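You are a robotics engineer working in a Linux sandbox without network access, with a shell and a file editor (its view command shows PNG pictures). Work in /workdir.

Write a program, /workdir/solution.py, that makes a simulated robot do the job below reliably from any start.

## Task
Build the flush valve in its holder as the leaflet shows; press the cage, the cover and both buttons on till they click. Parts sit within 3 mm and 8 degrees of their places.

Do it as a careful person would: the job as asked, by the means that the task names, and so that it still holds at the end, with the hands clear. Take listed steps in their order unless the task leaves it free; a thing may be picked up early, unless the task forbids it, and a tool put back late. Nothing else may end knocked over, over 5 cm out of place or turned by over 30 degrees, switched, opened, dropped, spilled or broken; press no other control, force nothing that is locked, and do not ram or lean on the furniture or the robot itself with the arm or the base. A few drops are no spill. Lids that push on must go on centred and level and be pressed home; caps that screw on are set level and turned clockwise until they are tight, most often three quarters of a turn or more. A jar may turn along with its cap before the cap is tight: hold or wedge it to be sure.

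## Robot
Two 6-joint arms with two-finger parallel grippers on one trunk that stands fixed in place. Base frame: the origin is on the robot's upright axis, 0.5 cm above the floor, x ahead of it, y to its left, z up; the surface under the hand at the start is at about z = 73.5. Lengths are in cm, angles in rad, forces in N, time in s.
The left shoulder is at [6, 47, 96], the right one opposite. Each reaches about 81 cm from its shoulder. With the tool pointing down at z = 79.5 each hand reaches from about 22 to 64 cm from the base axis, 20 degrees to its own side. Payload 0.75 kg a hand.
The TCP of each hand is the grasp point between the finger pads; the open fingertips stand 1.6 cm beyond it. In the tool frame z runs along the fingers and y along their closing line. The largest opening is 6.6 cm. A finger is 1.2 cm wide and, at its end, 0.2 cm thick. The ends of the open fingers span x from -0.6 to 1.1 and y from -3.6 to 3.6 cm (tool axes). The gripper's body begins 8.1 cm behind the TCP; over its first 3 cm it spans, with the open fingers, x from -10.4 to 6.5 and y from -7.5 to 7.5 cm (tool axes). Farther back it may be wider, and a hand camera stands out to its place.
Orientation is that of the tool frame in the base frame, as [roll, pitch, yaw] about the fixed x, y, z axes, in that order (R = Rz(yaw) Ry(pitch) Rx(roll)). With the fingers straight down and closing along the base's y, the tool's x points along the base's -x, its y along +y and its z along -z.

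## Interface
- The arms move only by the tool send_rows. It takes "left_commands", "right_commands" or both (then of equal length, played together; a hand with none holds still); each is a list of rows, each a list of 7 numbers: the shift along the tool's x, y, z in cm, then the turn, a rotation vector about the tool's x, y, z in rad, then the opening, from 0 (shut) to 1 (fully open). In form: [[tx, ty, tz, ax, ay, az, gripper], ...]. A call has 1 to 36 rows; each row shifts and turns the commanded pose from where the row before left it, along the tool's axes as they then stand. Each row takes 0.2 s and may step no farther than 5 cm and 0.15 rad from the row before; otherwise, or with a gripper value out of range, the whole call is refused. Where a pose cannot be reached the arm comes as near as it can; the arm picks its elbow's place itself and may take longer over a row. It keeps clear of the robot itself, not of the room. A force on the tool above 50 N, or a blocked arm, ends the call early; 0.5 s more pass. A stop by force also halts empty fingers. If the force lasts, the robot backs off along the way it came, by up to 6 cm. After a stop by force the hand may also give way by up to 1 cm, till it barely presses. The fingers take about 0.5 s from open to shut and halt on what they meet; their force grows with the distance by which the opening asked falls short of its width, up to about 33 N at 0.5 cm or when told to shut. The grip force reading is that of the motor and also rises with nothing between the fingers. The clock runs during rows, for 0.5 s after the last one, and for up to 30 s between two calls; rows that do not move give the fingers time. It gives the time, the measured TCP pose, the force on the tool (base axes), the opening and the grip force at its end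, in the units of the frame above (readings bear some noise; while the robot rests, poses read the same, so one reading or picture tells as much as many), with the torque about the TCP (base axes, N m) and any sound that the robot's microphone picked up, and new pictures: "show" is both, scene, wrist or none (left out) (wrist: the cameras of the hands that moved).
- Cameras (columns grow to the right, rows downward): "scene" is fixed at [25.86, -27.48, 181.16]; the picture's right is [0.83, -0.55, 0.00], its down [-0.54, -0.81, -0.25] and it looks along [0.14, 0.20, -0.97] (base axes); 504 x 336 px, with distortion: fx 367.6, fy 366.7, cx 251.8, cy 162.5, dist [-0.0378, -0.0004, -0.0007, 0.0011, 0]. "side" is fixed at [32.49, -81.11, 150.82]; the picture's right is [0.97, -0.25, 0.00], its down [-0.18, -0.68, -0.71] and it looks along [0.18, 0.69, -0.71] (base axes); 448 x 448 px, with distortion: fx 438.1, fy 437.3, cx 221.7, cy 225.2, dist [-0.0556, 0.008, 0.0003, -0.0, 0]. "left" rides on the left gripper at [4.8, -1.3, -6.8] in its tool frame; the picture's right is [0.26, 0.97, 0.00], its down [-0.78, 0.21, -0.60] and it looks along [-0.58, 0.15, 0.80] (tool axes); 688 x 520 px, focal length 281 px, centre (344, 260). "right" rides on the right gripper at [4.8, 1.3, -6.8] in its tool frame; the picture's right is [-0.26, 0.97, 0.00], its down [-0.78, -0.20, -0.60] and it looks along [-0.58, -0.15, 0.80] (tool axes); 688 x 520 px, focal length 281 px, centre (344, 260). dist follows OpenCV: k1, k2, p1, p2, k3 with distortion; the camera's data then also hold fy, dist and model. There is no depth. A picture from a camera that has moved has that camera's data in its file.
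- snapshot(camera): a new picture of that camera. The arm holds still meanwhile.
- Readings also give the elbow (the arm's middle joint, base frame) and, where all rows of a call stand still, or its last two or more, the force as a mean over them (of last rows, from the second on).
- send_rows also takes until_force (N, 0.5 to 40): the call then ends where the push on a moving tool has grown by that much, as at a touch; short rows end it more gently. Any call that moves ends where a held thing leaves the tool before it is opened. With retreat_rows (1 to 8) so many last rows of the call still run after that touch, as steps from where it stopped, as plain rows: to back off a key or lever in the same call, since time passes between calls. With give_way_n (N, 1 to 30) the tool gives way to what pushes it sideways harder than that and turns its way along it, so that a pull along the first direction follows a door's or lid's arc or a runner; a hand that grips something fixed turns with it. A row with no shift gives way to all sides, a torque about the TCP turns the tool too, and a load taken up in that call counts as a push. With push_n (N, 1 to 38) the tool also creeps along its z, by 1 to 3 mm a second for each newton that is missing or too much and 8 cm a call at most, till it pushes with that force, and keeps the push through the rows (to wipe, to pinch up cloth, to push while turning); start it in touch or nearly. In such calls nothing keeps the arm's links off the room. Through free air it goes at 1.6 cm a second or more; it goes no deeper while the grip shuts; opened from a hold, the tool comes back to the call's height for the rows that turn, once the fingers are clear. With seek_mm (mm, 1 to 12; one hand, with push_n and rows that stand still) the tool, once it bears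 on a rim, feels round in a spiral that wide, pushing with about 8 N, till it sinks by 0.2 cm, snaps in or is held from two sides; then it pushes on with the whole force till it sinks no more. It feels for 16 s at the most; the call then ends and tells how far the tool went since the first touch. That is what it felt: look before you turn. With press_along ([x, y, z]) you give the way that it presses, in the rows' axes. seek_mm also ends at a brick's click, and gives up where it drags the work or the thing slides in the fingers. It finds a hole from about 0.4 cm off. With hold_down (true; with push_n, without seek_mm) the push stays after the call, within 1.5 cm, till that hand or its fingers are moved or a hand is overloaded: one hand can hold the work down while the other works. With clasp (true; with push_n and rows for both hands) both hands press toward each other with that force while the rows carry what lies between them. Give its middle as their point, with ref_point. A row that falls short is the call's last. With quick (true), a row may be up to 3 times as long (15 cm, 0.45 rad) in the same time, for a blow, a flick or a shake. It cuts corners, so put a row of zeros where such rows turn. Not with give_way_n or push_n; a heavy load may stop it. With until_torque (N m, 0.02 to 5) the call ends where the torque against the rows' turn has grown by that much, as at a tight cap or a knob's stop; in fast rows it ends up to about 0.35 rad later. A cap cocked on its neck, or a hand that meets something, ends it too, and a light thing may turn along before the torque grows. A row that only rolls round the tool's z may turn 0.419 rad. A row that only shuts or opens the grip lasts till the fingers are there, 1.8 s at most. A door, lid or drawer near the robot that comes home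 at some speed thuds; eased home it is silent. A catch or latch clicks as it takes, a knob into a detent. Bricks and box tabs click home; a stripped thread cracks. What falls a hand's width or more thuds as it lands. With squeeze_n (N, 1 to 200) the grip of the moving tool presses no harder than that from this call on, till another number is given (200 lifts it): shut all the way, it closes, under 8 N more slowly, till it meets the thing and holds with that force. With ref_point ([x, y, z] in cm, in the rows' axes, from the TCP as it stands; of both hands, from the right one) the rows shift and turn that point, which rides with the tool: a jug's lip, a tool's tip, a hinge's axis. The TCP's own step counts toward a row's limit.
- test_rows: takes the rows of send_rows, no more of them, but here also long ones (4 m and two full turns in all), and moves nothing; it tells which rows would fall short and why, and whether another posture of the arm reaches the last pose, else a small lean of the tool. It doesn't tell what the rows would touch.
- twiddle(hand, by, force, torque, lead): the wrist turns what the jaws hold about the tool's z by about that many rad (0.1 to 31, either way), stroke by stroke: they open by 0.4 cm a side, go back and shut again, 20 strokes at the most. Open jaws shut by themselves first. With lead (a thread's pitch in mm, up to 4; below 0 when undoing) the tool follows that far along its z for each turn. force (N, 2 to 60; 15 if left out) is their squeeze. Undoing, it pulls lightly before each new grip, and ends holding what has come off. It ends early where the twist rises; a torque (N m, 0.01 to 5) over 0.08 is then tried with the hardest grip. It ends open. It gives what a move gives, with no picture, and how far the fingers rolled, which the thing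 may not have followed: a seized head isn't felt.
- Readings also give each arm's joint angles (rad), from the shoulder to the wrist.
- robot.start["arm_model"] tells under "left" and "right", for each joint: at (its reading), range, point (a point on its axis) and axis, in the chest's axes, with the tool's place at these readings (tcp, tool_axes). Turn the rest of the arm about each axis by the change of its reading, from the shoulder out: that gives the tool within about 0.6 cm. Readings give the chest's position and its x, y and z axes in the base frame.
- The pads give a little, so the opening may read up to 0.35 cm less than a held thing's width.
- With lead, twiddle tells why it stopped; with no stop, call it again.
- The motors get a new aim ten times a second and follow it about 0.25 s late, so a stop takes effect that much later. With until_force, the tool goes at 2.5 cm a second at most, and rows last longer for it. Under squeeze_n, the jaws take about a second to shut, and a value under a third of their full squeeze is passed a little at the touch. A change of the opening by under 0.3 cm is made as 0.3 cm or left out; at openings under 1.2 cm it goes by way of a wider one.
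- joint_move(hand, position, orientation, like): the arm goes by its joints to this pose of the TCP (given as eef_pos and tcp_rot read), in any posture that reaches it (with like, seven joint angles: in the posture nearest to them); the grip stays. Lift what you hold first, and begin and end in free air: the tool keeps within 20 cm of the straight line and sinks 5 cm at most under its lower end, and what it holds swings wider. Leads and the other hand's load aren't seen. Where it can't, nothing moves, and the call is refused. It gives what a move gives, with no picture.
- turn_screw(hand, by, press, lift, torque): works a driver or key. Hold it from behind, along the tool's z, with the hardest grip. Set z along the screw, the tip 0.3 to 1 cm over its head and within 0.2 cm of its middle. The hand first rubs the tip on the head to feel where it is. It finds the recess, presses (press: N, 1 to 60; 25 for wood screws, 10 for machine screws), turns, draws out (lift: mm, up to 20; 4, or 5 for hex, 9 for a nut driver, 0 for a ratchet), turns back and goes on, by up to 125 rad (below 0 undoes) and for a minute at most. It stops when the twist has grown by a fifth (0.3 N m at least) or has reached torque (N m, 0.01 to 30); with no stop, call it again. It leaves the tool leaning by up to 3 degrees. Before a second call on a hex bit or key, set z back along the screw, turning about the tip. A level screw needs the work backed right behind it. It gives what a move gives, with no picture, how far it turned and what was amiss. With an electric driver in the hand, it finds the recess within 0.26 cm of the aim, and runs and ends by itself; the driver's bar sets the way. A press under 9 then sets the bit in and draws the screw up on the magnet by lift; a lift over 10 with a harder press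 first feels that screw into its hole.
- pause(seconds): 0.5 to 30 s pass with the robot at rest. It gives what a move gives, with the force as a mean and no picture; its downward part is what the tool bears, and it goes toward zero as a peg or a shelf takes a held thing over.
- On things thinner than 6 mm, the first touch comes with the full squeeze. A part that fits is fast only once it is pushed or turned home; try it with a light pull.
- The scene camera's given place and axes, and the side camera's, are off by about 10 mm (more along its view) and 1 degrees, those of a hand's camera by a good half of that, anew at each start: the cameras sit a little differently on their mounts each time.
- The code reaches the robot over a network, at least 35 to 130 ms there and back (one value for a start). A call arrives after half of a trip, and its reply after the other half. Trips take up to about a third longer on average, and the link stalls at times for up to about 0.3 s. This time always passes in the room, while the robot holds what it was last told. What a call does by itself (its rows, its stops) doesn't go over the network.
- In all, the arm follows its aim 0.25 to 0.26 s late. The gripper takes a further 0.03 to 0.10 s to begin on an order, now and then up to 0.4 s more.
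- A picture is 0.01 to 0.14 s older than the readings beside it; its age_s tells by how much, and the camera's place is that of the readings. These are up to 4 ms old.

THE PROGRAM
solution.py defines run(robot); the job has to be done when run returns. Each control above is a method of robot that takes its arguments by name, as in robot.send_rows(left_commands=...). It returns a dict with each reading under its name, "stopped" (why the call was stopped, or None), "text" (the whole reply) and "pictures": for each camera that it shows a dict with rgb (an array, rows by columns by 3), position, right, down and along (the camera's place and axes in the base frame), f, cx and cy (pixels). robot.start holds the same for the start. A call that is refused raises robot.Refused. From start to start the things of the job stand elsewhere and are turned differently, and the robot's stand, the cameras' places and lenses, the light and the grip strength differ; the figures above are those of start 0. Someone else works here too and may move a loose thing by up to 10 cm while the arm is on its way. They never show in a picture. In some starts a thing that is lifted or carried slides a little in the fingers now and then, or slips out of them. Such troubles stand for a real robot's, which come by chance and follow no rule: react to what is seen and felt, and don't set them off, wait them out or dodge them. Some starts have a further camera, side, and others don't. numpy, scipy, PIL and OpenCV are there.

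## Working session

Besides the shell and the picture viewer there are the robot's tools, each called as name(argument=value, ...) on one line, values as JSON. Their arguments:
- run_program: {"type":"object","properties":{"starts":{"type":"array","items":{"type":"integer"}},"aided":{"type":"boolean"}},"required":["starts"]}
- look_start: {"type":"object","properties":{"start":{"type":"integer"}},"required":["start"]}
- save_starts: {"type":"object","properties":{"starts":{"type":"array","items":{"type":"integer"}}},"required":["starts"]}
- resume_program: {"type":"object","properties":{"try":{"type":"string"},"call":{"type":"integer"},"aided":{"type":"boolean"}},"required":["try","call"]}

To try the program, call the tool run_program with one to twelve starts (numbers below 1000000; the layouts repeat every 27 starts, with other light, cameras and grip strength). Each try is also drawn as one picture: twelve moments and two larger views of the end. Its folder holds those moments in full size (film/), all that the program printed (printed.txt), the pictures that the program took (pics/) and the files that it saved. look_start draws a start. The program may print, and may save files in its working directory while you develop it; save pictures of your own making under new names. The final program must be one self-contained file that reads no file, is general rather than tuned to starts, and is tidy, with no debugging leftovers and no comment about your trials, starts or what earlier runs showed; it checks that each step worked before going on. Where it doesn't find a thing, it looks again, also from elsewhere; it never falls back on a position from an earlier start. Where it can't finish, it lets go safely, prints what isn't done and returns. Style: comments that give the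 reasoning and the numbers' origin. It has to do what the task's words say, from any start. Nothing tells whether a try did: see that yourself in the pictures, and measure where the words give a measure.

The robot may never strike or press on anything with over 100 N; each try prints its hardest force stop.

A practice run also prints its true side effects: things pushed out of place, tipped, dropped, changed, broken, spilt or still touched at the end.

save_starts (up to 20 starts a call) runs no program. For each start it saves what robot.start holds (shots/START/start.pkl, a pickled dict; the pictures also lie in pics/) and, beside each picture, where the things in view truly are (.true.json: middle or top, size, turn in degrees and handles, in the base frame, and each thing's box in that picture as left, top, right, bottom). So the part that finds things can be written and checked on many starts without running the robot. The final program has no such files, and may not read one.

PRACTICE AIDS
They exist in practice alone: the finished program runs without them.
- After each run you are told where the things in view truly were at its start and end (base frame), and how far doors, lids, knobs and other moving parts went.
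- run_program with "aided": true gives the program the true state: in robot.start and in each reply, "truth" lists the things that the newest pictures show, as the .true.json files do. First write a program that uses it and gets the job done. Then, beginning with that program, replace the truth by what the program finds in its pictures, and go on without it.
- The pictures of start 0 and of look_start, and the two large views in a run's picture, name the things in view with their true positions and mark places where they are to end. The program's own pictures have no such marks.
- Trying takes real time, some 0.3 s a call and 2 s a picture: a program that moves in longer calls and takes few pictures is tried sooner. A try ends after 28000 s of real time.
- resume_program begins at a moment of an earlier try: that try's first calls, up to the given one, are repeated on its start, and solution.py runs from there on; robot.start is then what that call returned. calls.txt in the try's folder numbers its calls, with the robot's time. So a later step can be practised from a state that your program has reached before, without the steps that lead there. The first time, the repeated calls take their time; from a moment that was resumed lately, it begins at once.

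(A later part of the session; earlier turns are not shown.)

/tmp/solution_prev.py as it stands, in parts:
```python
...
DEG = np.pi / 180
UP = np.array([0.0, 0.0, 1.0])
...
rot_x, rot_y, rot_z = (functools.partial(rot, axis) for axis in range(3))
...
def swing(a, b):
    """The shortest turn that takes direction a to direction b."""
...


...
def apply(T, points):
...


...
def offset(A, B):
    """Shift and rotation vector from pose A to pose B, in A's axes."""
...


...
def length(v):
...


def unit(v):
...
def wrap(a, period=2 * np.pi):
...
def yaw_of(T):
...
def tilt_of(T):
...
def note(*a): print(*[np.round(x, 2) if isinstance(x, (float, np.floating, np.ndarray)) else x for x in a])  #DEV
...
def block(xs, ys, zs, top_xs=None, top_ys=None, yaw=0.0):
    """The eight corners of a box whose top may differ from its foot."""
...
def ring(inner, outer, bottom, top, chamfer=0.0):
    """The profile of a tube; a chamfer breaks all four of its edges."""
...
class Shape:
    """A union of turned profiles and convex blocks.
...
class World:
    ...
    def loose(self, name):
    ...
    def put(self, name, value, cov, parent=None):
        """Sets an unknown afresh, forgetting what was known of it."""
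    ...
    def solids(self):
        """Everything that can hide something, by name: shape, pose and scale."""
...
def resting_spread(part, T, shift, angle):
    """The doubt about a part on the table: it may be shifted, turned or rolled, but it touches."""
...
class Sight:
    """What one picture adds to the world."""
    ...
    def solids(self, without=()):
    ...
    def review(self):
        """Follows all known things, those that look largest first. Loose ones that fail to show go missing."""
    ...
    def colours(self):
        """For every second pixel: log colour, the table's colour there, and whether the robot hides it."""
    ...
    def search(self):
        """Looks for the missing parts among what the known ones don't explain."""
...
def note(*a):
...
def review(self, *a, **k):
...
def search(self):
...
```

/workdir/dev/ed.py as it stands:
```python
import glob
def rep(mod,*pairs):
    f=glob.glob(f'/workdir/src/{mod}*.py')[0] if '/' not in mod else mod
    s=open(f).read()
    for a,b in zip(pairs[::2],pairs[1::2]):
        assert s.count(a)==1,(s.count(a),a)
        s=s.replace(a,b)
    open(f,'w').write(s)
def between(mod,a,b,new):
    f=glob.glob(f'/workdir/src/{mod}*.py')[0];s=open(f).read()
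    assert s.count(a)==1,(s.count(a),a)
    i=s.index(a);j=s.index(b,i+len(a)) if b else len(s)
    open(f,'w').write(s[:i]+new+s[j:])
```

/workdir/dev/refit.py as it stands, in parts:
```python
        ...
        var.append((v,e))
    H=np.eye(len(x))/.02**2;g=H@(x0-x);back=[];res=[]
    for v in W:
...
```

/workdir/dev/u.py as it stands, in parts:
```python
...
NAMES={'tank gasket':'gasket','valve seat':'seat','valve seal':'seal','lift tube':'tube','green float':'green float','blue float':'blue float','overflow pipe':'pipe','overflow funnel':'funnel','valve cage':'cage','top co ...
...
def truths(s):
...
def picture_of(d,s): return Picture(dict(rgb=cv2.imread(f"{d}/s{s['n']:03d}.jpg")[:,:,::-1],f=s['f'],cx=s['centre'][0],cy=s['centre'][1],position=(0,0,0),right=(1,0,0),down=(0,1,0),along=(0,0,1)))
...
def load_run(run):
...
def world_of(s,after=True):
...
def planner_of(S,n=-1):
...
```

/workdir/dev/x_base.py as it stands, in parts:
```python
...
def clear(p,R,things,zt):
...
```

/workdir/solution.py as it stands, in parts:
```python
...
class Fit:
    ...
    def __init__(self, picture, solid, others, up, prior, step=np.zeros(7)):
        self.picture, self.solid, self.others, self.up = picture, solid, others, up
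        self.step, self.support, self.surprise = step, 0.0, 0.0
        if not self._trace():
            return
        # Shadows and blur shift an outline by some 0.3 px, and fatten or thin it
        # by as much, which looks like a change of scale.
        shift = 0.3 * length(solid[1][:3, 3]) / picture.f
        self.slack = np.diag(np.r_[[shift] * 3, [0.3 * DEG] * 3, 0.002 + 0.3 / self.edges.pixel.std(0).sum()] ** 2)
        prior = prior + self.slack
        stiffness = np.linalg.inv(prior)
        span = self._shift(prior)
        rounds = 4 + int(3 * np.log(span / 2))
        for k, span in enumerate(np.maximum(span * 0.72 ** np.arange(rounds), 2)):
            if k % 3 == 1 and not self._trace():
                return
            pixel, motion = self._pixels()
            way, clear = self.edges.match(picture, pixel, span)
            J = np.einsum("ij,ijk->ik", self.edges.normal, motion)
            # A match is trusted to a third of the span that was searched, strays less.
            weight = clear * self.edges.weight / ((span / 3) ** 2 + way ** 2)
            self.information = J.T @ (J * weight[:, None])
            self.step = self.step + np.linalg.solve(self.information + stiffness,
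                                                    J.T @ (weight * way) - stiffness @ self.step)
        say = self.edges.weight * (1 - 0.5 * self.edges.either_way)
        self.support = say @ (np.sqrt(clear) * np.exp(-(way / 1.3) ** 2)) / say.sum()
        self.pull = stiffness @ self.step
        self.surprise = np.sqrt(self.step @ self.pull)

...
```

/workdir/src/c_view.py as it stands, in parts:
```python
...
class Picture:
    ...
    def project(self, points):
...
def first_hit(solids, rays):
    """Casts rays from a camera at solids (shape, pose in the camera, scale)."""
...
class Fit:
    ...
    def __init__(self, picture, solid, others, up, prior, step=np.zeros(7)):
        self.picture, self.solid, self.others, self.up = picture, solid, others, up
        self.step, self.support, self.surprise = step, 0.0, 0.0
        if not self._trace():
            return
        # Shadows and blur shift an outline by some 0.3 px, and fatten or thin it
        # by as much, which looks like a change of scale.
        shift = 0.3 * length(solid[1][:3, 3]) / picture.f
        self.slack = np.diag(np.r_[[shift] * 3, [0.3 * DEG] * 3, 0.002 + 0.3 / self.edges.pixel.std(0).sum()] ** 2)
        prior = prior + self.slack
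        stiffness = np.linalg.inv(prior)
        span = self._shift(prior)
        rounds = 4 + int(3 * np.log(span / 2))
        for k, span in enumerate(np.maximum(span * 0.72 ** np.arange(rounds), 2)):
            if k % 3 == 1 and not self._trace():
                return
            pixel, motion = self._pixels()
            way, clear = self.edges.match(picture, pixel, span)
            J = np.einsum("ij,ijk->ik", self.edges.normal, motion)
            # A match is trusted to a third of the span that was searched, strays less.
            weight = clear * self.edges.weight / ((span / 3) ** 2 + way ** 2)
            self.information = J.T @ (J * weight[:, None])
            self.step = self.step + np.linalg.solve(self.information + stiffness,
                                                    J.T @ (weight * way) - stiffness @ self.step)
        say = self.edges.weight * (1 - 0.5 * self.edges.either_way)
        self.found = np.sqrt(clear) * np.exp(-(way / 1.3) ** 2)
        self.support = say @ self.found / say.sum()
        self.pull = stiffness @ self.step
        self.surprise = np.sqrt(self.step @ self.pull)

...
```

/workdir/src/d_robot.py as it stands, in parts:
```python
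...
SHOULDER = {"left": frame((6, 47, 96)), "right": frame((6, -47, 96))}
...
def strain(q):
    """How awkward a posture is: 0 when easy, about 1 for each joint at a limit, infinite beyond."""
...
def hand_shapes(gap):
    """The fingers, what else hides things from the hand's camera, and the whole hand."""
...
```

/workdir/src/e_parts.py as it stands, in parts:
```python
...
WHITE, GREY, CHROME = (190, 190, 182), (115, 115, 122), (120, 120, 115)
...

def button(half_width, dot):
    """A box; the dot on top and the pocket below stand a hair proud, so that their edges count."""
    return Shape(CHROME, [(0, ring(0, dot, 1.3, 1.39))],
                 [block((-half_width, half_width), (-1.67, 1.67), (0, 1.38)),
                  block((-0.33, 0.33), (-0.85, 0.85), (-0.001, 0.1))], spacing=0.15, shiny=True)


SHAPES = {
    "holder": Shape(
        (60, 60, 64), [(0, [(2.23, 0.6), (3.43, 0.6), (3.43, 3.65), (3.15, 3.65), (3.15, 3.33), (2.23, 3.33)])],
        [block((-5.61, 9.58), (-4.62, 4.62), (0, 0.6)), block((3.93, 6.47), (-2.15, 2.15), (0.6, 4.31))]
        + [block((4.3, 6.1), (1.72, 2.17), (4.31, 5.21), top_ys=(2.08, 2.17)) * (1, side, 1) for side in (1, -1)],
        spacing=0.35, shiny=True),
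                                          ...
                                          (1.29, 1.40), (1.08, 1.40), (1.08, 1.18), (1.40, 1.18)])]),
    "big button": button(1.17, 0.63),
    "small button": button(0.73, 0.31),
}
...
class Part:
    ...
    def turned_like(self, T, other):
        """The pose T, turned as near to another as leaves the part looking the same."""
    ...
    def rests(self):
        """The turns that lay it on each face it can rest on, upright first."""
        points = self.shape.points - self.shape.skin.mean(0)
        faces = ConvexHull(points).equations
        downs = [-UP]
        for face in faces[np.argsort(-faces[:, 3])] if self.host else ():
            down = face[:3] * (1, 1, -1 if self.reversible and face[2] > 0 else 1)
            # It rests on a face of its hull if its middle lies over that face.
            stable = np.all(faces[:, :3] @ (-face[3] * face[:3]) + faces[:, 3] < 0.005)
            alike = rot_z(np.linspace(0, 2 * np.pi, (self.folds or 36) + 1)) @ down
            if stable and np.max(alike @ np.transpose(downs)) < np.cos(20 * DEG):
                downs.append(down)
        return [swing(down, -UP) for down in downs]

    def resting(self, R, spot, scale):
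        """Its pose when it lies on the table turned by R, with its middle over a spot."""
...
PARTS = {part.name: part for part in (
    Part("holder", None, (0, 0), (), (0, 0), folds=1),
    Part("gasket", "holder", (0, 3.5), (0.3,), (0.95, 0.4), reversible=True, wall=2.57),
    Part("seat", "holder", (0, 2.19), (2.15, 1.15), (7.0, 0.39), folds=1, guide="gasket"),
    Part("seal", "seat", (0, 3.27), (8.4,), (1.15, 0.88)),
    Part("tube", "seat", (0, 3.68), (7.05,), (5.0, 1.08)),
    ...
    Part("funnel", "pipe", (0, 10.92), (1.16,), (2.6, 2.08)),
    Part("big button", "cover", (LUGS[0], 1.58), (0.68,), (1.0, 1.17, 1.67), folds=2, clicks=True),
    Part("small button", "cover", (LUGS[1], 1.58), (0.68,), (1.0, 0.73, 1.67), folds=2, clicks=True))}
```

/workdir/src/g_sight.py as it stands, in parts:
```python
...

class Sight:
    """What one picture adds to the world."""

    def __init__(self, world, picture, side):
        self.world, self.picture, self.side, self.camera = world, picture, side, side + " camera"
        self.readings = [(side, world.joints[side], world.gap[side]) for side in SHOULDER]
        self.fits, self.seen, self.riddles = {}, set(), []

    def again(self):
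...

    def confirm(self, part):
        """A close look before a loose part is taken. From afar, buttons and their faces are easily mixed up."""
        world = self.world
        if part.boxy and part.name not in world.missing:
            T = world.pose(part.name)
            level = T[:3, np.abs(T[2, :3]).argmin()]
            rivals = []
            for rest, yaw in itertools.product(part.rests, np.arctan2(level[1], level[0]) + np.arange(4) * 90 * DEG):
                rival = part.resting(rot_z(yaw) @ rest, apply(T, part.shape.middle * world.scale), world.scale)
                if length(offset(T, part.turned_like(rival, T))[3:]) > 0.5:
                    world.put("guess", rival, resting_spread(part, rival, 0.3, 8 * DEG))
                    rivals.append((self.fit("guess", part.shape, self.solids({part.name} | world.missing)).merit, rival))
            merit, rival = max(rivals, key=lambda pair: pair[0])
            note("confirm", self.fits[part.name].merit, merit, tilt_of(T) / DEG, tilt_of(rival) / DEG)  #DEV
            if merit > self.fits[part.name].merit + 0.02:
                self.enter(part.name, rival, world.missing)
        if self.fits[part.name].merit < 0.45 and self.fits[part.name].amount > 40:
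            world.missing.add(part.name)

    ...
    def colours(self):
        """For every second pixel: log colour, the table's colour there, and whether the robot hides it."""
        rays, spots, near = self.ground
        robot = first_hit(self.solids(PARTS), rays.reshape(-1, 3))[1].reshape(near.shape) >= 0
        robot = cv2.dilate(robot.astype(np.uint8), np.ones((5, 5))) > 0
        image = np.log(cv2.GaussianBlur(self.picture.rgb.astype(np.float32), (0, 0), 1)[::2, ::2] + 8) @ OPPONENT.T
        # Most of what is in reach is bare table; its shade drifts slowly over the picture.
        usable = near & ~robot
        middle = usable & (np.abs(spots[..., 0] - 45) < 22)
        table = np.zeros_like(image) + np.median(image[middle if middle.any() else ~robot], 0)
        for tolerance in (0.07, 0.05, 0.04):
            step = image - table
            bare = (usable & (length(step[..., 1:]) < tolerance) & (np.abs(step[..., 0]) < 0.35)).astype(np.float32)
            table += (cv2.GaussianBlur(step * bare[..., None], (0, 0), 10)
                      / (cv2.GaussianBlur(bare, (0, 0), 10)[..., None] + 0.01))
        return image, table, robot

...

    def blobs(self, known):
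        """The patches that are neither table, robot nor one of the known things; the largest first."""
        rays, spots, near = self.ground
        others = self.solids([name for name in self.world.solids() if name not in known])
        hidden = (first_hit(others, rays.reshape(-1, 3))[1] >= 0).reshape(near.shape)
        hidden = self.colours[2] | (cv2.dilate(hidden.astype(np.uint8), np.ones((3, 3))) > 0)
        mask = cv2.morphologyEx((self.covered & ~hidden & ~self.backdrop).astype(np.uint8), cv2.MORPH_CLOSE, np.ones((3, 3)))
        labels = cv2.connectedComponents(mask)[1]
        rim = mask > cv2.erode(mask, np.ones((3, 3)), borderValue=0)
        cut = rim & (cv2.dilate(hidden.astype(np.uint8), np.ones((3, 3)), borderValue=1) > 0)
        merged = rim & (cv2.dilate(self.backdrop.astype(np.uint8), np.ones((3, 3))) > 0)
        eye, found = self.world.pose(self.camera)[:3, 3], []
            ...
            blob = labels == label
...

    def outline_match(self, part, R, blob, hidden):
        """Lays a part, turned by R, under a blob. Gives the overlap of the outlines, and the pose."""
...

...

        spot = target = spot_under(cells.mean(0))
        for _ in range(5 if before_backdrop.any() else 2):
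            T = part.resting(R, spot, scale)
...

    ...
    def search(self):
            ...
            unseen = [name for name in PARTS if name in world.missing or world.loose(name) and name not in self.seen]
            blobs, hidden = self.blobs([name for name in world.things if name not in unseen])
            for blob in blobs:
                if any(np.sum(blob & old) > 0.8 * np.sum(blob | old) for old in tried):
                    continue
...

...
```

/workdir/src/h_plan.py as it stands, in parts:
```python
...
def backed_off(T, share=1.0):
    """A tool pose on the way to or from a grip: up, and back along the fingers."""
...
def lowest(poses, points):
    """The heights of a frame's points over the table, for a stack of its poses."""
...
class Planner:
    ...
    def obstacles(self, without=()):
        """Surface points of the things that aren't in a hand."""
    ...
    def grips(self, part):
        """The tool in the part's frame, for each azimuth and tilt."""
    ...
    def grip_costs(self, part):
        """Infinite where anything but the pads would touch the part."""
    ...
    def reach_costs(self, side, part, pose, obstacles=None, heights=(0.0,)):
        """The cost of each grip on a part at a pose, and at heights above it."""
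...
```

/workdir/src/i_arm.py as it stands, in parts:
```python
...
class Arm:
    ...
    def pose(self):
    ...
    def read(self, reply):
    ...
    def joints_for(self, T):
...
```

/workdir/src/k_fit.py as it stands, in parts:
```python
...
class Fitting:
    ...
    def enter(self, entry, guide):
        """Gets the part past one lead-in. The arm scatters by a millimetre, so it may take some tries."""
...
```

```bash
cd /workdir && sed -e "s/^pat=/text=os.environ['TEXT']\npat=/" -e 's/H=np.eye(len(x))\/.02\*\*2/H=np.eye(len(x))\/.05**2/' dev/refit.py > /tmp/refit2.py
(TEXT='Shape(CHROME, [(0, ring(0, 0.66, 13/10, 1.43))],[block((-1.17, 1.17), (-1.67, 1.67), (0, 1.28)), block((-1.17, 1.17), (-1.67, 1.67), (1.28, 1.39),(-1.06,1.06),(-1.56,1.56))], spacing=0.15, shiny=True)' dev/py /tmp/refit2.py 'big button' 015 016 &
TEXT='Shape(CHROME, [(0, ring(0, 0.34, 13/10, 1.43))],[block((-0.73, 0.73), (-1.67, 1.67), (0, 1.28)), block((-0.73, 0.73), (-1.67, 1.67), (1.28, 1.39),(-0.62,0.62),(-1.56,1.56))], spacing=0.15, shiny=True)' dev/py /tmp/refit2.py 'small button' 015 016; wait)
```

```text
0.777 0.537 0.501 0.483 0.463 0.446 0.434 small button 70 0.73>0.70 1.67>1.65 0.62>0.66
0.675 0.432 0.406 0.395 0.386 0.366 0.36 big button 70 0.66>0.64 1.17>1.15 1.67>1.66 1.28>1.29 1.06>1.08 1.56>1.59
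```

View /tmp/f_big .png

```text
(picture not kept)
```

```bash
cd /workdir && cat > /tmp/e.py <<'E'
from ed import *
rep('c_','''        self.found = np.sqrt(clear) * np.exp(-(way / 1.3) ** 2)
        self.support = say @ self.found / say.sum()
''','''        self.support = say @ (np.sqrt(clear) * np.exp(-(way / 1.3) ** 2)) / say.sum()
''')
between('e_','def button(','SHAPES = {','''def button(half_width, dot):
    """A box with a bevelled top. The dot on it and the pocket below stand proud, so that their edges count."""
    xs, ys = np.outer((half_width, 1.66), (-1, 1))
    bevel = np.array([0.07, -0.07])
    return Shape(CHROME, [(0, ring(0, dot, 1.3, 1.43))],
                 [block(xs, ys, (0, 1.29)), block(xs, ys, (1.29, 1.39), tuple(xs + bevel), tuple(ys + bevel)),
                  block((-0.33, 0.33), (-0.85, 0.85), (-0.001, 0.1))], spacing=0.15, shiny=True)


''')
rep('e_','button(1.17, 0.63)','button(1.15, 0.64)','button(0.73, 0.31)','button(0.71, 0.34)','(1.0, 1.17, 1.67)','(1.0, 1.15, 1.66)','(1.0, 0.73, 1.67)','(1.0, 0.71, 1.66)')
between('g_','    def confirm(','        if self.fits[part.name].merit < 0.45','''    def dot_contrast(self, solid):
        """How much darker (in log brightness) a button's dot is than the face all round it."""
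        shape, T, scale = solid
        rim = shape.points[shape.points[:, 2] == shape.height] * scale
        pixels = self.picture.project(np.array([apply(T, rim * (r, r, 1)) for r in (0.5, 1.45)]))
        inner, outer = np.log(cv2.remap(self.picture.rgb, pixels.astype(np.float32), None, cv2.INTER_LINEAR).mean(-1) + 8)
        return np.percentile(outer - inner, 10) if T[:3, 2] @ unit(T[:3, 3]) < -0.3 else 0

    def confirm(self, part):
        """A close look before a loose part is taken. From afar, a button's faces are easily mixed up."""
        world = self.world
        if part.boxy and part.name not in world.missing:
            T = world.pose(part.name)
            level = T[:3, np.abs(T[2, :3]).argmin()]
            rivals = []
            for rest, yaw in itertools.product(part.rests, np.arctan2(level[1], level[0]) + np.arange(4) * 90 * DEG):
                rival = part.resting(rot_z(yaw) @ rest, apply(T, part.shape.middle * world.scale), world.scale)
                world.put("guess", rival, resting_spread(part, rival, 0.3, 8 * DEG))
                fit = self.fit("guess", part.shape, self.solids({part.name} | world.missing))
                rivals.append((fit.merit + np.clip(self.dot_contrast(fit.placed), 0, 0.3) + 0.1 * (tilt_of(rival) < 0.1), rival))
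            note("confirm", *[(round(m, 2), round(tilt_of(r) / DEG)) for m, r in sorted(rivals, key=lambda p: -p[0])[:5:2]])  #DEV
            rival = max(rivals, key=lambda pair: pair[0])[1]
            if length(offset(T, part.turned_like(rival, T))[3:]) > 0.5:
                self.enter(part.name, rival, world.missing)
''')
E
dev/py /tmp/e.py; cat > /tmp/t.py <<'E'
from u import *
import re,g_sight
for d in sorted(glob.glob('runs/01[56]*')):
    L=open(d+'/log.txt').read().split('\n');S=None
    for i,l in enumerate(L):
        if l.split()[1:2]==['==']: name=l.split('== ')[1]
        if ' confirm ' in l:
            if S is None: S,C=pickle.load(open(d+'/log.pkl','rb'))
            n=int([re.search(r'#(\d+)',x) for x in L[:i] if ' #' in x][-1].group(1))
            w=world_of(S[n],False);si=Sight(w,picture_of(d,S[n]),S[n]['camera'].split()[0]);si.review();print(d[5:],n,name[:3],round(si.fits[name].merit,2),end=' ');si.confirm(PARTS[name])
print([len(PARTS[n].rests) for n in PARTS])
E
dev/py /tmp/t.py | sed 's/np.float64//g'
```

```text
015_start0 192 big 0.64 confirm ((1.01), 0) ((0.64), 90) ((0.61), 180)
015_start0 193 big 0.42 confirm ((1.15), 0) ((0.69), 90) ((0.61), 90)
015_start0 194 big 0.64 confirm ((1.07), 0) ((0.62), 90) ((0.61), 180)
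015_start0 207 sma 0.8 confirm ((1.21), 0) ((0.71), 90) ((0.66), 180)
015_start10 152 big 0.63 confirm ((1.04), 0) ((0.56), 0) ((0.52), 90)
015_start10 156 big 0.74 confirm ((1.13), 0) ((0.7), 180) ((0.61), 0)
015_start10 167 sma 0.7 confirm ((1.11), 0) ((0.66), 90) ((0.44), 0)
015_start10 171 sma 0.78 confirm ((1.19), 0) ((0.74), 180) ((0.74), 90)
015_start2 159 big 0.82 confirm ((1.24), 0) ((0.74), 180) ((0.63), 0)
015_start2 170 sma 0.67 confirm ((1.08), 0) ((0.65), 180) ((0.65), 90)
015_start5 152 big 0.67 confirm ((1.07), 0) ((0.73), 90) ((0.58), 180)
015_start5 156 big 0.75 confirm ((1.15), 0) ((0.76), 90) ((0.68), 180)
015_start5 171 sma 0.68 confirm ((1.12), 0) ((0.72), 180) ((0.62), 90)
015_start5 175 sma 0.64 confirm ((1.04), 0) ((0.71), 90) ((0.62), 180)
015_start6 158 big 0.8 confirm ((1.23), 0) ((0.78), 180) ((0.64), 0)
015_start6 169 sma 0.77 confirm ((1.19), 0) ((0.7), 180) ((0.69), 90)
016_start28 182 big 0.87 confirm ((1.28), 0) ((0.75), 180) ((0.68), 0)
016_start28 195 sma 0.79 confirm ((1.21), 0) ((0.78), 90) ((0.76), 180)
016_start38 182 big 0.76 confirm ((1.19), 0) ((0.79), 90) ((0.77), 180)
016_start38 186 big 0.72 confirm ((1.13), 0) ((0.64), 90) ((0.62), 180)
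016_start39 182 big 0.75 confirm ((1.15), 0) ((0.73), 180) ((0.71), 90)
016_start39 186 big 0.84 confirm ((1.24), 0) ((0.76), 180) ((0.62), 0)
016_start39 199 sma 0.68 confirm ((1.09), 0) ((0.59), 90) ((0.58), 180)
016_start39 203 sma 0.62 confirm ((1.04), 0) ((0.7), 90) ((0.55), 180)
016_start40 230 big 0.66 confirm ((1.12), 0) ((0.59), 180) ((0.55), 90)
016_start40 245 sma 0.69 confirm ((1.09), 0) ((0.71), 90) ((0.55), 180)
016_start9 178 big 0.81 confirm ((1.23), 0) ((0.78), 90) ((0.74), 180)
016_start9 191 sma 0.77 confirm ((1.19), 0) ((0.72), 90) ((0.71), 180)
016_start9 195 sma 0.76 confirm ((1.17), 0) ((0.74), 180) ((0.7), 90)
[1, 2, 12, 2, 3, 2, 2, 6, 2, 6, 3, 4, 6]
```

```bash
cd /workdir && grep found runs/016_start35/log.txt | sed 's/np.float64//g' | cut -c1-220; tail -5 runs/016_start35/log.txt; python3 dev/sv.py 016_start35 0 1 2 3 6 7
```

```text
0 found [('small button', 1.11), ('seal', 1.1), ('blue float', 1.27), ('green float', 1.18), ('funnel', 1.17)] missing 8 13.31
0 found [('pipe', 1.28), ('cover', 1.12), ('gasket', 1.14), ('big button', 1.26), ('cage', 1.11)] missing {'seat', 'holder', 'tube'} 6.65
2 found [('tube', 1.3)] missing {'seat', 'holder'} 5.38
16 found [('holder', 0.99)] missing {'seat'} 1.79
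133 #78 r 11
135 #79 r 2
137 #80 l 4
140 #81 r 4
142 sim 242.30 real 239.79 pictures 82
```

View /tmp/a.png

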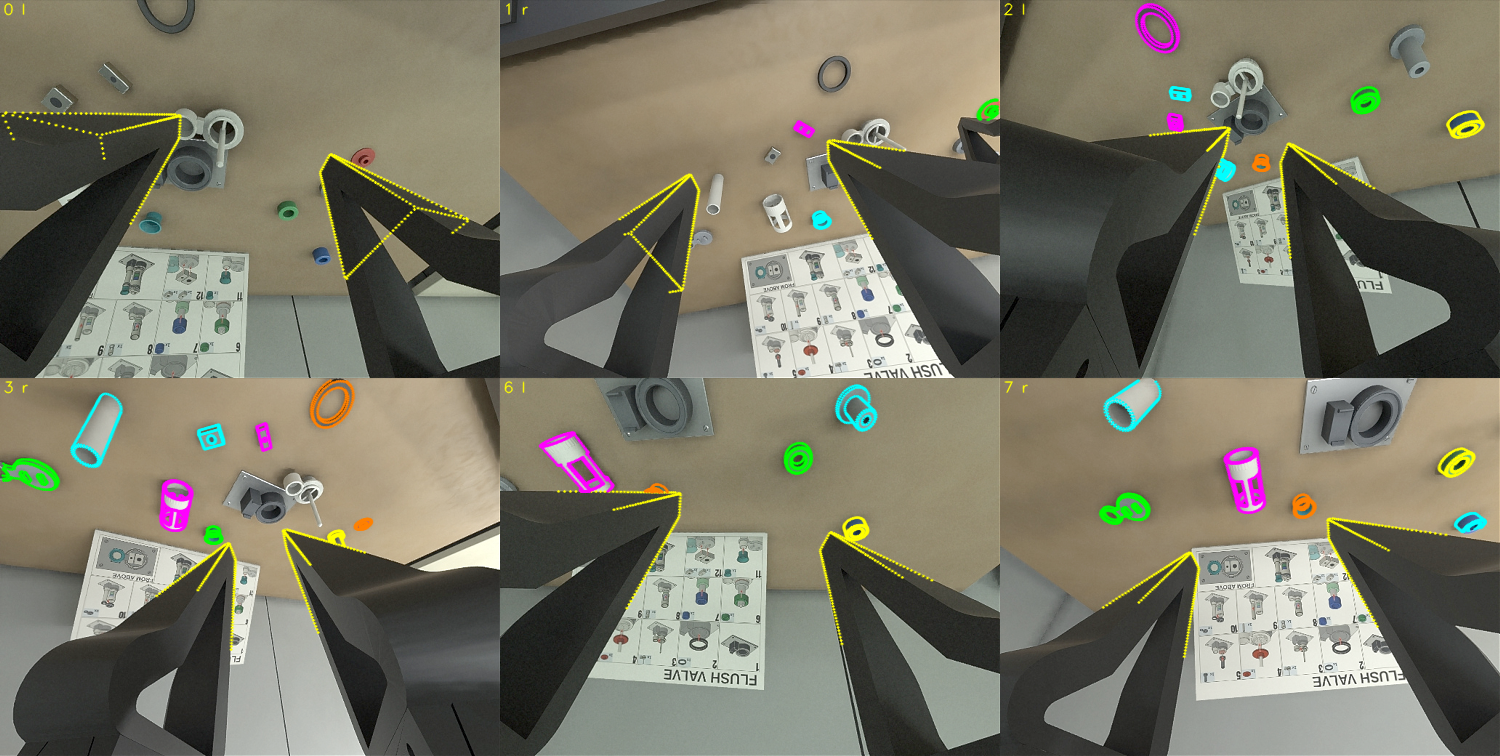

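```bash
cd /workdir && cat > /tmp/e.py <<'E'
from ed import *
between('g_','    def blobs(','    def outline_match','''    def patches(self, mask, neighbours):
        """The pieces of a mask that may be a part with most of its outline in view; the largest first."""
        rays, spots, near = self.ground
        mask = ~grown(~grown(mask))
        labels = cv2.connectedComponents(mask.astype(np.uint8))[1]
        rim = mask & grown(~mask, border=1)
        # The shares of an outline that may be lost to the robot or the frame, to the backdrop and to other things.
        losses = ((grown(self.colours[2], border=1), 0.15), (grown(self.backdrop), 0.33), (grown(neighbours), 0.5))
        eye, found = self.world.pose(self.camera)[:3, 3], []
        for label in np.flatnonzero(np.bincount(labels.ravel())[1:] > 15) + 1:
            blob = labels == label
            # Its size square to the line of sight: from a button's end face up to the holder, in cm2.
            area = np.sum((length(spots[blob] - eye) * 2 / self.picture.f) ** 2 / length(rays[blob]) ** 3)
            if near[blob].mean() > 0.5 and 1.5 < area < 400 and all(lost[blob & rim].mean() < most for lost, most in losses):
                found.append((area, blob))
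        return [blob for _, blob in sorted(found, key=lambda pair: -pair[0])]

    def blobs(self, known):
        """The patches that are neither table, robot nor a known thing, each with the pixels that can't tell."""
        rays, _, near = self.ground
        image, _, robot = self.colours
        solids = self.solids([name for name in self.world.solids() if name not in known])
        things = grown((first_hit(solids, rays.reshape(-1, 3))[1] >= 0).reshape(near.shape))
        whole = self.patches(self.covered & ~(robot | things | self.backdrop), things)
        yield from ((blob, robot | things) for blob in whole)
        # Parts that touch in the picture make one patch, so each is also cut in two by colour.
        for blob in whole:
            colour = (image - image[blob].mean(0)) * (0.4, 1, 1)
            split = colour @ np.linalg.svd(colour[blob], full_matrices=False)[2][0] > 0
            for half in (split, ~split):
                rest = grown(~grown(half | ~blob))
                yield from ((piece, robot | things | rest) for piece in self.patches(grown(~grown(rest | ~blob)), things | rest))

''')
rep('g_','''class Sight:''','''def grown(mask, border=0):
    """A mask made one pixel wider all round."""
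    return cv2.dilate(mask.astype(np.uint8), np.ones((3, 3)), borderValue=border) > 0


class Sight:''',
'''        robot = cv2.dilate(robot.astype(np.uint8), np.ones((5, 5))) > 0
''','''        robot = grown(grown(robot))
''',
'''            blobs, hidden = self.blobs([name for name in world.things if name not in unseen])
            for blob in blobs:
''','''            for blob, hidden in self.blobs([name for name in world.things if name not in unseen]):
''','''        for _ in range(5 if before_backdrop.any() else 2):''','''        for _ in range(2 if shown.all() else 5):''')
E
dev/py /tmp/e.py; cat > dev/trec.py <<'E'
# trec.py RUN... [-only a,b] : per picture of the survey, which parts are found from scratch
from u import *
only=[a[2:].split(',') for a in sys.argv if a.startswith('-o')]
for run in [a for a in sys.argv[1:] if a[0]!='-']:
    d,S,C=load_run(run);ref=world_of(S[29]);cnt=collections.Counter();bad=[];t=time.time()
    tr={NAMES.get(k,k):v for k,v in S[29]['truth'].items()}
    names=only[0] if only else list(PARTS)
    for n in range(20,30):
        w=world_of(S[n])
        for k in names: w.value.pop(k,None);w.missing.add(k)
        si=Sight(w,picture_of(d,S[n]),S[n]['camera'].split()[0]);si.seen=set(w.things);si.search()
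        for k in set(names)-w.missing:
            c=apply(w.pose(k),SHAPES[k].middle*w.scale)[:2]
            want=np.array(tr[k]['centre'][:2]) if k in tr else apply(ref.pose(k),SHAPES[k].middle*w.scale)[:2]
            if length(c-want)<2 and abs(wrap(tilt_of(w.pose(k))-90*DEG*(k=='cage'),np.pi*(2-PARTS[k].reversible)))<.3: cnt[k]+=1
            else: bad.append((n,k,round(length(c-want)),round(tilt_of(w.pose(k))/DEG),round(float(w.trust[k]),2)))
    print(run,round(time.time()-t),' '.join(f'{k[:3]}{cnt[k]}' for k in names),bad,flush=True)
E
(dev/py dev/trec.py 016_start35 -oseat,holder;dev/py dev/trec.py 016_start35 -oseat; dev/py dev/trec.py 016_start35 016_start3 016_start31) & dev/py dev/trec.py 016_start38 016_start39 016_start40; wait
```

```text
016_start35 6 sea1 hol1 []
016_start35 6 sea3 []
016_start38 61 hol2 gas6 sea4 sea5 tub4 gre4 blu2 cag5 pip6 cov5 fun4 big5 sma5 []
016_start35 58 hol1 gas5 sea1 sea3 tub4 gre5 blu4 cag6 pip5 cov5 fun6 big3 sma2 [(21, 'funnel', 1, 80, 1.13), (22, 'small button', 1, 180, 1.07), (23, 'small button', 1, 90, 1.24)]
016_start3 50 hol5 gas6 sea4 sea6 tub4 gre2 blu1 cag4 pip3 cov5 fun3 big3 sma4 [(22, 'big button', 6, 90, 1.06)]
016_start39 61 hol3 gas2 sea2 sea4 tub4 gre0 blu5 cag5 pip4 cov6 fun3 big4 sma5 [(23, 'seal', 2, 180, 1.17)]
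016_start31 48 hol3 gas3 sea5 sea2 tub5 gre6 blu6 cag5 pip3 cov4 fun1 big3 sma3 [(29, 'small button', 2, 109, 1.2)]Traceback (most recent call last):
  File "/workdir/dev/trec.py", line 14, in <module>
    want=np.array(tr[k]['centre'][:2]) if k in tr else apply(ref.pose(k),SHAPES[k].middle*w.scale)[:2]
                                                             ~~~~~~~~^^^
  File "/workdir/src/f_world.py", line 80, in pose
    return self.locate(name)[0]
           ~~~~~~~~~~~^^^^^^
  File "/workdir/src/f_world.py", line 75, in locate
    J = adjoint(inverse(self.value[name])) @ J
                        ~~~~~~~~~~^^^^^^
KeyError: 'holder'
```

```bash
cd /workdir && cat > /tmp/e.py <<'E'
from ed import *
between('g_','    def confirm(','        if self.fits[part.name].merit < 0.45','''    def confirm(self, part):
        """A close look before a loose part is taken: from afar, the face that it lies on is easily mistaken."""
        world = self.world
        if part.name not in world.missing:
            T = world.pose(part.name)
            level = T[:3, 2 if abs(T[2, 2]) < 0.8 else 0]
            rivals = [T] + [part.resting(rot_z(yaw) @ rest, apply(T, part.shape.middle * world.scale), world.scale)
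                            for rest in part.rests for yaw in np.arctan2(level[1], level[0]) + np.arange(4) * 90 * DEG]
            scores = []
            for rival in rivals:
                world.put("guess", rival, resting_spread(part, rival, 0.3, 8 * DEG))
                fit = self.fit("guess", part.shape, self.solids({part.name} | world.missing))
                # Standing upright is likeliest, and a button's dot settles the matter.
                scores.append(fit.merit + 0.08 * (tilt_of(rival) < 0.1) + 0.04 * (rival is T)
                              + (np.clip(self.dot_contrast(fit.placed), 0, 0.3) if part.boxy else 0))
            note("confirm", scores[0], np.array(max((m, round(tilt_of(r) / DEG)) for m, r in zip(scores, rivals) if length(offset(T, part.turned_like(r, T))[3:]) > 0.5 and not (part.reversible and abs(r[:3, 2] @ T[:3, 2]) > 0.9))) * (100, 1))  #DEV
            rival = rivals[np.argmax(scores)]
            if length(offset(T, part.turned_like(rival, T))[3:]) > 0.5:
                self.enter(part.name, rival, world.missing)
''')
rep('e_','''        return [swing(down, -UP) for down in downs]
''','''        turns = [swing(down, -UP) for down in downs]
        return [R if abs(R[2, 2]) > 0.999 else rot_z(-np.arctan2(R[1, 2], R[0, 2])) @ R for R in turns]
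''','''        """The turns that lay it on each face it can rest on, upright first."""''','''        """The turns that lay it on each face it can rest on, upright first; its axis leans toward x."""''')
rep('/workdir/dev/trec.py','ref=world_of(S[29])','ref=world_of(S[-1])')
E
dev/py /tmp/e.py; cat > /tmp/t.py <<'E'
from u import *
import re,g_sight
o=[];g_sight.note=lambda *a:o.append(f"{a[1]:.2f}/{a[2][0]:.0f}@{a[2][1]:.0f}")
for d in sorted(glob.glob('runs/01[56]*'))[int(sys.argv[1])::2]:
    L=open(d+'/log.txt').read().split('\n');S,C=pickle.load(open(d+'/log.pkl','rb'));o.clear()
    for i,l in enumerate(L):
        if l.split()[1:2]==['==']: name=l.split('== ')[1]
        if ' plan ' in l and 'button' not in name:
            m=[re.search(r'#(\d+)',x) for x in L[i:] if ' #' in x]
            if not m: continue
            n=int(m[0].group(1))
            w=world_of(S[n],False)
            if not w.loose(name): continue
            si=Sight(w,picture_of(d,S[n]),S[n]['camera'].split()[0]);si.review();o.append(name[:4]);si.confirm(PARTS[name])
    print(d[5:],*o)
E
dev/py /tmp/t.py 0 & dev/py /tmp/t.py 1; wait;  dev/py dev/trec.py 016_start40
```

```text
015_start10 gask 1.02/20@90 seat 0.91/36@0 seal 0.96/5@180 tube 0.96/36@180 gree 0.99/28@90 blue 0.96/30@90 cage 0.72/54@90 pipe 1.07/51@90 cove 0.99/41@180 funn 1.07/32@180
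015_start5 gask 0.95/23@90 seat 0.88/29@0 seal 0.97/14@180 tube 0.84/25@99 gree 0.88/19@90 blue 0.96/26@90 cage 0.72/47@90 pipe 1.08/0@90 cove 0.68/59@180 funn 0.94/32@79
016_start28 gask 0.96/22@90 seat 0.81/28@0 seal 0.99/-0@180 tube 0.85/32@180 gree 0.94/22@90 blue 0.96/23@90 cage 0.83/63@90 pipe 0.99/23@90 cove 0.94/53@180 funn 0.98/33@79
016_start31 gask 1.07/20@90 seat 0.90/48@68 seal 1.02/4@180 tube 0.96/36@99 gree 0.90/20@90 blue 0.97/36@90 cage cage 0.85/54@90 cage 0.68/49@90 cage 0.69/48@90
016_start35 gask 1.05/24@90
016_start39 gask 1.02/22@90 seat 0.91/35@0 seal 0.99/58@180 seal 1.00/6@180 tube 0.90/31@180 gree 0.78/29@90 blue 0.95/26@90 cage 0.80/48@90 pipe 0.88/24@90 cove 0.96/49@180 funn 1.01/36@79
016_start9 gask 1.03/17@90 seat 0.90/35@0 seal 0.98/6@180 tube 1.03/46@180 gree 0.89/25@90 blue 0.97/24@90 cage 0.79/58@90 pipe 0.96/0@90 cove 0.97/39@180 funn 0.90/34@79
015_start0 gask 1.05/13@90 gask 1.04/15@90 seat 0.91/31@0 seal 0.99/14@180 tube 1.00/37@180 gree 1.00/22@90 blue 0.98/24@90 cage 0.77/50@90 pipe 0.95/22@90 cove 0.90/62@180 funn 0.95/36@180
015_start2 gask 0.96/24@90 seat 0.84/42@106 seal 0.92/36@180 tube 0.99/37@180 gree 0.98/32@90 blue 0.95/37@90 cage 0.75/54@90 pipe 0.95/21@90 cove 0.78/68@180 cove 0.75/37@180 funn 0.99/29@180
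015_start6 gask 1.06/15@90 seat 0.94/34@0 seal 1.03/18@180 tube 0.81/33@99 gree 0.86/31@90 blue 0.98/22@90 cage 0.78/48@90 pipe 0.96/24@90 cove 0.89/46@180 funn 0.90/38@79
016_start3 gask 1.04/24@90 seat 0.91/37@106 seal 0.94/8@180 seal 0.93/17@180 seal 1.03/2@180 seal 0.95/10@180
016_start34 gask 0.87/18@90 seat 0.84/31@90 seal 1.01/-1@180 seal 0.40/0@180
016_start38 gask 0.98/21@90 seat 0.86/28@0 seal 0.96/8@180 tube 0.84/26@180 gree 0.85/29@90 blue 0.88/29@90 cage 0.79/61@90 pipe 0.93/54@90 cove 0.84/70@180 cove 0.80/57@180 funn 1.02/27@79
016_start40 gask 0.96/24@90 gask 1.03/23@90 seat 0.92/28@0 seal 0.98/11@180 tube 0.94/38@180 gree 0.86/31@90 blue 0.98/28@90 cage 0.73/56@90 cage 0.94/56@90 pipe 0.91/44@90 cove 0.84/67@180 funn 0.97/29@79
016_start40 56 hol2 gas6 sea3 sea3 tub5 gre4 blu5 cag3 pip4 cov5 fun3 big6 sma5 []
```

```bash
cd /workdir && cat > /tmp/t.py <<'E'
from u import *
def why(run,name):
    d,S,C=load_run(run);pl=planner_of(S);w=pl.world;part=PARTS[name];T=w.pose(name)
    print(run,name,T[:3,3],'yaw',round(yaw_of(T)/DEG),'tilt',round(tilt_of(T)/DEG),'z',T[:3,2])
    for side in SHOULDER:
        tools=T@pl.grips(part);g=np.isfinite(pl.grip_costs(part));q=w.joints_for(side,tools)
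        r=np.isfinite(strain(q));r2=np.isfinite(strain(w.joints_for(side,backed_off(tools))))
        hand=hand_shapes(5)[2];low=(lowest(tools,hand.corners)+np.where(hand.corners[:,2]>1,.7,0)).min(-1)
        c=pl.reach_costs(side,part,T);c2=pl.reach_costs(side,part,T,pl.obstacles((name,)))
        print(' ',side,'grips',g.sum(),'reach',(g&r).sum(),(g&r&r2).sum(),'table',(g&r&(low>.8)).sum(),'best low',low[g&r].max(initial=-9).round(2),'free',np.isfinite(c).sum(),c.min().round(2),'obst',np.isfinite(c2).sum(),c2.min().round(2),'any az',(r&(low>.8)).sum())
why('016_start38','small button');why('016_start3','cage');why('016_start3','small button')
for s in range(14):
    tr=truths(s);print(s,[(n[:5],round(min(length(np.array(t['centre'][:2])-S[:2,3]) for S in SHOULDER.values()))) for n,t in tr.items() if n in PARTS and min(length(np.array(t['centre'][:2])-S[:2,3]) for S in SHOULDER.values())>62])
E
dev/py /tmp/t.py
```

```text
016_start38 small button [ 68.63 -33.84   0.67] yaw 172 tilt 90 z [-0.47 -0.88  0.  ]
  left grips 288 reach 0 0 table 0 best low -9.0 free 0 inf obst 0 inf any az 0
  right grips 288 reach 17 17 table 0 best low 0.7 free 0 inf obst 0 inf any az 0
016_start3 cage [64.23  7.33  2.48] yaw 167 tilt 90 z [-0.22 -0.98  0.  ]
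  left grips 2520 reach 23 23 table 3 best low 0.86 free 0 inf obst 0 inf any az 3
  right grips 2520 reach 33 31 table 8 best low 1.41 free 4 1.82 obst 3 3.95 any az 8
016_start3 small button [64.82 -5.33 -0.04] yaw -6 tilt 1 z [-0.01  0.01  1.  ]
  left grips 288 reach 0 0 table 0 best low -9.0 free 0 inf obst 0 inf any az 0
  right grips 288 reach 0 0 table 0 best low -9.0 free 0 inf obst 0 inf any az 11
0 [('pipe', 65)]
1 [('cage', 69), ('cover', 66)]
2 [('seal', 66), ('blue ', 65)]
3 [('cage', 72), ('small', 72)]
4 [('tube', 63)]
5 [('green', 65), ('pipe', 70), ('small', 72)]
6 [('blue ', 63)]
7 [('green', 64), ('cage', 64)]
8 [('blue ', 66), ('funne', 71)]
9 [('seal', 66), ('small', 67)]
10 [('funne', 70), ('cage', 66)]
11 [('seal', 71), ('pipe', 62), ('funne', 63), ('small', 63)]
12 [('seal', 70), ('pipe', 65)]
13 [('tube', 68), ('blue ', 64), ('cage', 66)]
```

```bash
cd /workdir && grep -h '!!' runs/0*/log.txt | sed 's/^[0-9]* //' | cut -c1-130 | sed 's/[0-9.]\+/#/g' | sort | uniq -c | sort -rn | head; python3 - <<'E'
import glob,re
for f in sorted(glob.glob('/workdir/runs/01[0-6]*/log.txt')):
    o=[];prev='';name=''
    for l in open(f):
        w=re.sub(r'[\[\],]',' ',l).split()
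        if len(w)<2: continue
        if w[1]=='==': name=w[2];sunk=False
        if w[1]=='gap': sunk=False
        if w[1]=='sink': sunk=True
        if w[1:4]==['in','hand','change'] and not sunk:
            v=list(map(float,w[4:10]))
            if max(map(abs,v[:3]))>3 or max(map(abs,v[3:]))>6: o.append(f"{w[0]}:{name}{[round(x) for x in v]}".replace(' ',''))
    print(f.split('/')[-2],*o)
E
```

```text
     38 !! {'heard': 'snap'}
      2 !! {'stopped': 'stopped in row # (right hand): the force on the tool passed its limit at # N (the readings are from after the sto
      2 !! {'stopped': 'stopped in row # (left hand): the held thing left the tool; the commanded pose is now the measured one', 'stopped 
      1 #    !! {'heard': 'snap'}
      1 !! {'stopped': 'stopped in row # (right hand): the held thing left the tool; the commanded pose is now the measured one', 'stopped
      1 !! {'stopped': 'stopped in row # (right hand): the force on the tool passed its limit at # N (the readings are from after the st
010_start0
010_start1
010_start4
010_start7
011_start0
011_start10
011_start5
015_start0
015_start10
015_start2 175:tube[4,1,0,1,-4,0] 290:cage[-6,-2,0,-2,4,-2]
015_start5
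015_start6 101:seal[0,-3,1,-3,0,0]
016_start28
016_start3 138:seal[1,2,-4,9,-1,0]
016_start31 105:seal[4,4,0,1,-1,0]
016_start34 105:seal[3,-2,0,-1,1,0]
016_start35
016_start38
016_start39 116:seal[3,-2,-2,-5,-8,0]
016_start40
016_start9
```

```bash
cd /workdir && python3 - <<'E'
import glob,re,collections
D=collections.defaultdict(list)
for f in sorted(glob.glob('/workdir/runs/01[56]*/log.txt')):
    for l in open(f):
        w=l.split()
        if len(w)<2: continue
        if w[1]=='==': name=w[2]
        if w[1]=='gap': D[name].append(round(10*(float(w[2])-float(w[4])),1))
for k,v in D.items(): print(k,*v)
E
dev/tr '01[56]*' seal | cut -c1-420
```

```text
gasket -0.5 -1.0 -1.4 -1.0 -1.1 -0.9 -1.0 -1.3 -1.2 -1.1 -0.8 -1.2 -0.9 -0.9 -0.5
seat -1.2 -1.0 -1.6 -1.1 -0.9 -1.1 -1.4 -1.3 -1.2 -1.3 -1.4 -1.1 -1.1
seal -4.3 -0.3 -1.2 -1.8 -4.0 -0.9 -0.8 -4.1 -4.4 -10.8 -4.3 -0.5 -4.3 -0.7 -1.3 -0.3 -0.5 -1.8
tube -1.2 -1.2 -1.1 -1.3 -0.8 -0.9 -1.1 -1.4 -1.2 -0.8 -0.7
green -1.5 -2.1 -1.4 -1.6 -1.6 -1.5 -1.6 -2.5 -1.1 -1.3 -2.3
blue -1.3 -1.0 -1.4 -1.1 -0.9 -1.1 -1.2 -1.5 -1.8 -2.1 -1.0
cage -1.4 -1.2 -1.6 -1.2 -1.1 -1.5 -1.6 -1.4 -1.5 -0.7 -1.7
pipe -1.5 -0.7 -1.4 -1.1 -1.2 -1.4 -1.3 -1.6 -0.7 -0.7
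cover -1.1 -0.9 -1.0 -1.3 -1.0 -1.0 -1.1 -1.1 -1.1 -1.3 -0.7 -0.9
funnel -1.7 -2.4 -2.2 -1.4 -1.5 -2.3 -1.9 -2.5 -2.1 -2.0
big -0.7 -0.5 -0.5 -0.6 -0.5 -0.5 -0.5 -0.5 -0.8 -0.7 -0.7 -0.7 -0.6 -0.5
small -0.7 -0.5 -0.5 -0.6 -0.5 -0.5 -0.6 -0.5 -0.7 -0.5 -0.5
start0 @113 plan:left 45 s0 0.57 2.56 122:refit in hand 0.51 0.65 125:refit in hand 0.51 0.61 L(-4.2,1.2,119;2°) 129:refit in hand 0.47 0.22 L(0.6,0.4,92;0°) 84 82 78 77 76p6~2 76p13~2 76p14~2 140:refit in hand 0.48 0.24 L(-1.,-0.7,75;0°) 76 76p7~3 75p14 74p20 74p22 149:refit in hand 0.49 0.49 L(-0.7,-0.3,72;1°) 73 73p7 70p14 58p17 53p15 44p16 36p15 34p15 22p21 9p18 1p15 164:refit in hand 0.47 1.56 L(-0.2,0.2,1;5°) 1
start10 @85 plan:left 30 s0 0.00 2.47 L(2.2,-1.9,113;1°) L(0.4,0.9,93;0°) 84 81 80~3 70p6 62p4 54p4 47p4 40p5 32p5 24p5 18p4 11p5 2p5 -0p5 L(-0.3,0.4,-0;0°) 126:placed True True -0.4 0.4 0. 0.2 -0. 0.
start2 @105 plan:right -35 s0 3.48 3.30 L(-0.9,0.9,109;1°) L(-0.5,0.9,90;1°) 80~2 79p4 L(1.1,-0.1,80;0°) L(-0.5,-0.1,92;0°) 78 78 77p3 77~3 73p7 67p9 61p10 51p11 43p9 40p9 29p12 22p10 17p10 8p11 0p10 L(0.5,0.4,0;1°) 162:placed True True 0.3 0.3 0. -0.1 -0. -0.
start5 @83 plan:left 10 s0 0.00 2.43 L(-1.4,-1.7,110;1°) L(-0.4,-1.3,90;1°) 80 78 73 72 65p8 57p8 49p8 42p7 34p8 27p7 19p8 12p7 4p8 -1p8 L(0.2,0.3,-0;0°) 127:placed True True 0.2 0.2 -0.2 -0.1 -0.2 -0.
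start6 @91 plan:left 40 s0 0.01 2.61 L(-0.4,-3.7,109;1°) L(0.4,0.9,85;1°) 77 76 73 68p3 68p5 67p11 56p14 54p12 26p14~7 26~3 12p9~3 8p5 6p7 -3p13 130:refit in hand 0.49 1.08 L(-0.,-0.6,-0;6°) 135:placed True True -0. -0.5 -0.1 -1.2 -0.1 -0.
start28 @110 plan:left 25 s0 0.10 2.47 L(3.1,2.1,116;1°) 106 96 91 L(0.3,0.3,92;0°) 81 77 L(0.1,0.9,77;1°) 74 59p6~3 54 46p3 40 32p3 25p3 16p3 9 2p3 -0p3 L(-0.4,0.3,0;2°) 156:placed True True -0.3 -0.1 0.4 0.7 0.4 -0.
start3 @104 plan:right 45 s0 0.32 3.12 112:!! {'stopped': 'stopped in row 1 (right hand): the force on  112:SETBACK seal the right arm fell short (stopped in row 1 (rig plan:right 45 s0 1.38 3.04 129:refit in hand 0.36 1.66 129:SETBACK seal it doesn't show clearly in the hand 132:refit in hand 0.41 1.76 132:SETBACK seal it doesn't show clearly in the hand 135:refit in hand 0.41 1.99 135:SETBACK seal it doesn't show c
start31 @97 plan:left 30 s0 0.00 2.46 105:refit in hand 0.46 1.81 108:refit in hand 0.44 0.84 L(1.1,-1.5,114;1°) 103 94 91 113:refit in hand 0.44 0.46 L(0.3,0.1,90;1°) 82 81 80p4 120:refit in hand 0.45 0.59 L(0.3,1.8,80;1°) 124:refit in hand 0.45 0.17 L(1.2,0.8,96;0°) 79 80~2 79p4 L(-0.9,0.9,79;0°) 79~4 78p7~3 77p14~3 75p19~3 75p20~2 L(0.3,2.1,75;2°) 75 75~3 75p8 75p15 73p22~2 70p28 69p28 L(0.8,1.7,70;4°) 71~3 71~4 7
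start34 @95 plan:right 30 s0 0.00 2.53 105:refit in hand 0.43 1.55 L(4.7,-3.8,117;6°) 109~2 100 90 L(-1.6,-0.4,90;1°) 118:!! {'stopped': 'stopped in row 9 (right hand): the held thin 118:SETBACK seal the right arm fell short (stopped in row 9 (rig 122:choose seal 3.3 3.3 2.7 2.9 3. 1.9 1.8 2.1 2.2 2.5 1.9 2. 2. 122:choose seal 3.4 2.9 2.7 2.3 1.9 2. 2.1 2.2 1.9 1.7 1.8 1.6 1 122:placed False False 0. 0. -0. -0. 0. 0.
start35 
start38 @99 plan:left 40 s0 0.55 2.63 L(0.7,0.,108;0°) 99 89 L(0.1,0.4,89;1°) 80~3 79~3 79p4~3 L(1.5,-1.6,79;1°) L(0.4,-1.8,92;1°) 79 79 77p4 L(1.8,-0.2,76;0°) 77~3 76p7~2 73p14 68p16 64p18 57p20 50p20 42p20 35p20 26p20 18p19 12p19 6p19 2p20 -0p20 L(-0.,-0.7,-0;1°) 158:choose seal 0. 0. 158:placed False True 0. 0. -0.3 -0.1 -0.2 -0.
start39 @105 plan:left 40 s0 1.56 2.61 113:refit in hand 0.40 1.64 113:SETBACK seal it doesn't show clearly in the hand plan:left 25 s0 0.00 2.50 L(-1.6,-0.2,106;1°) 99~2 94~2 88 L(-0.9,0.,87;0°) 78~2 78~3 73p4 L(0.8,-0.,72;3°) 72~2 65p7 57p7 50p7 42p7 36p7 27p8 19p7 11p7 3p7 0p6 L(-1.,0.2,0;0°) 165:placed True True 0.1 0.3 0.3 0.3 0.1 -0.
start40 @209 plan:left 20 s0 0.00 2.48 L(-0.9,-0.1,109;1°) 100 90 L(0.1,-0.2,90;0°) 80~2 73 L(-0.4,-0.3,72;0°) 70~3 62p3 55p3 47p3 41p3 33p4 24p3 17p3 10p3 1p3 L(0.3,0.7,0;0°) 249:placed True True -0. 0.5 0.4 0.3 -0.1 0.
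start9 @95 plan:left 30 s0 0.10 2.49 L(-2.1,-0.9,109;1°) 99 91 L(1.6,0.3,91;1°) 81 80 77p4 L(-0.3,0.9,77;1°) 74 71p3 70p5~3 62p12 54p12 45p11 38p11 30p11 21p10 14p10 6p10 1p9 137:refit in hand 0.49 1.05 L(0.3,-0.4,0;2°) 142:placed True True 0.1 -0.4 0.5 -0.6 -0.3 -0.
```

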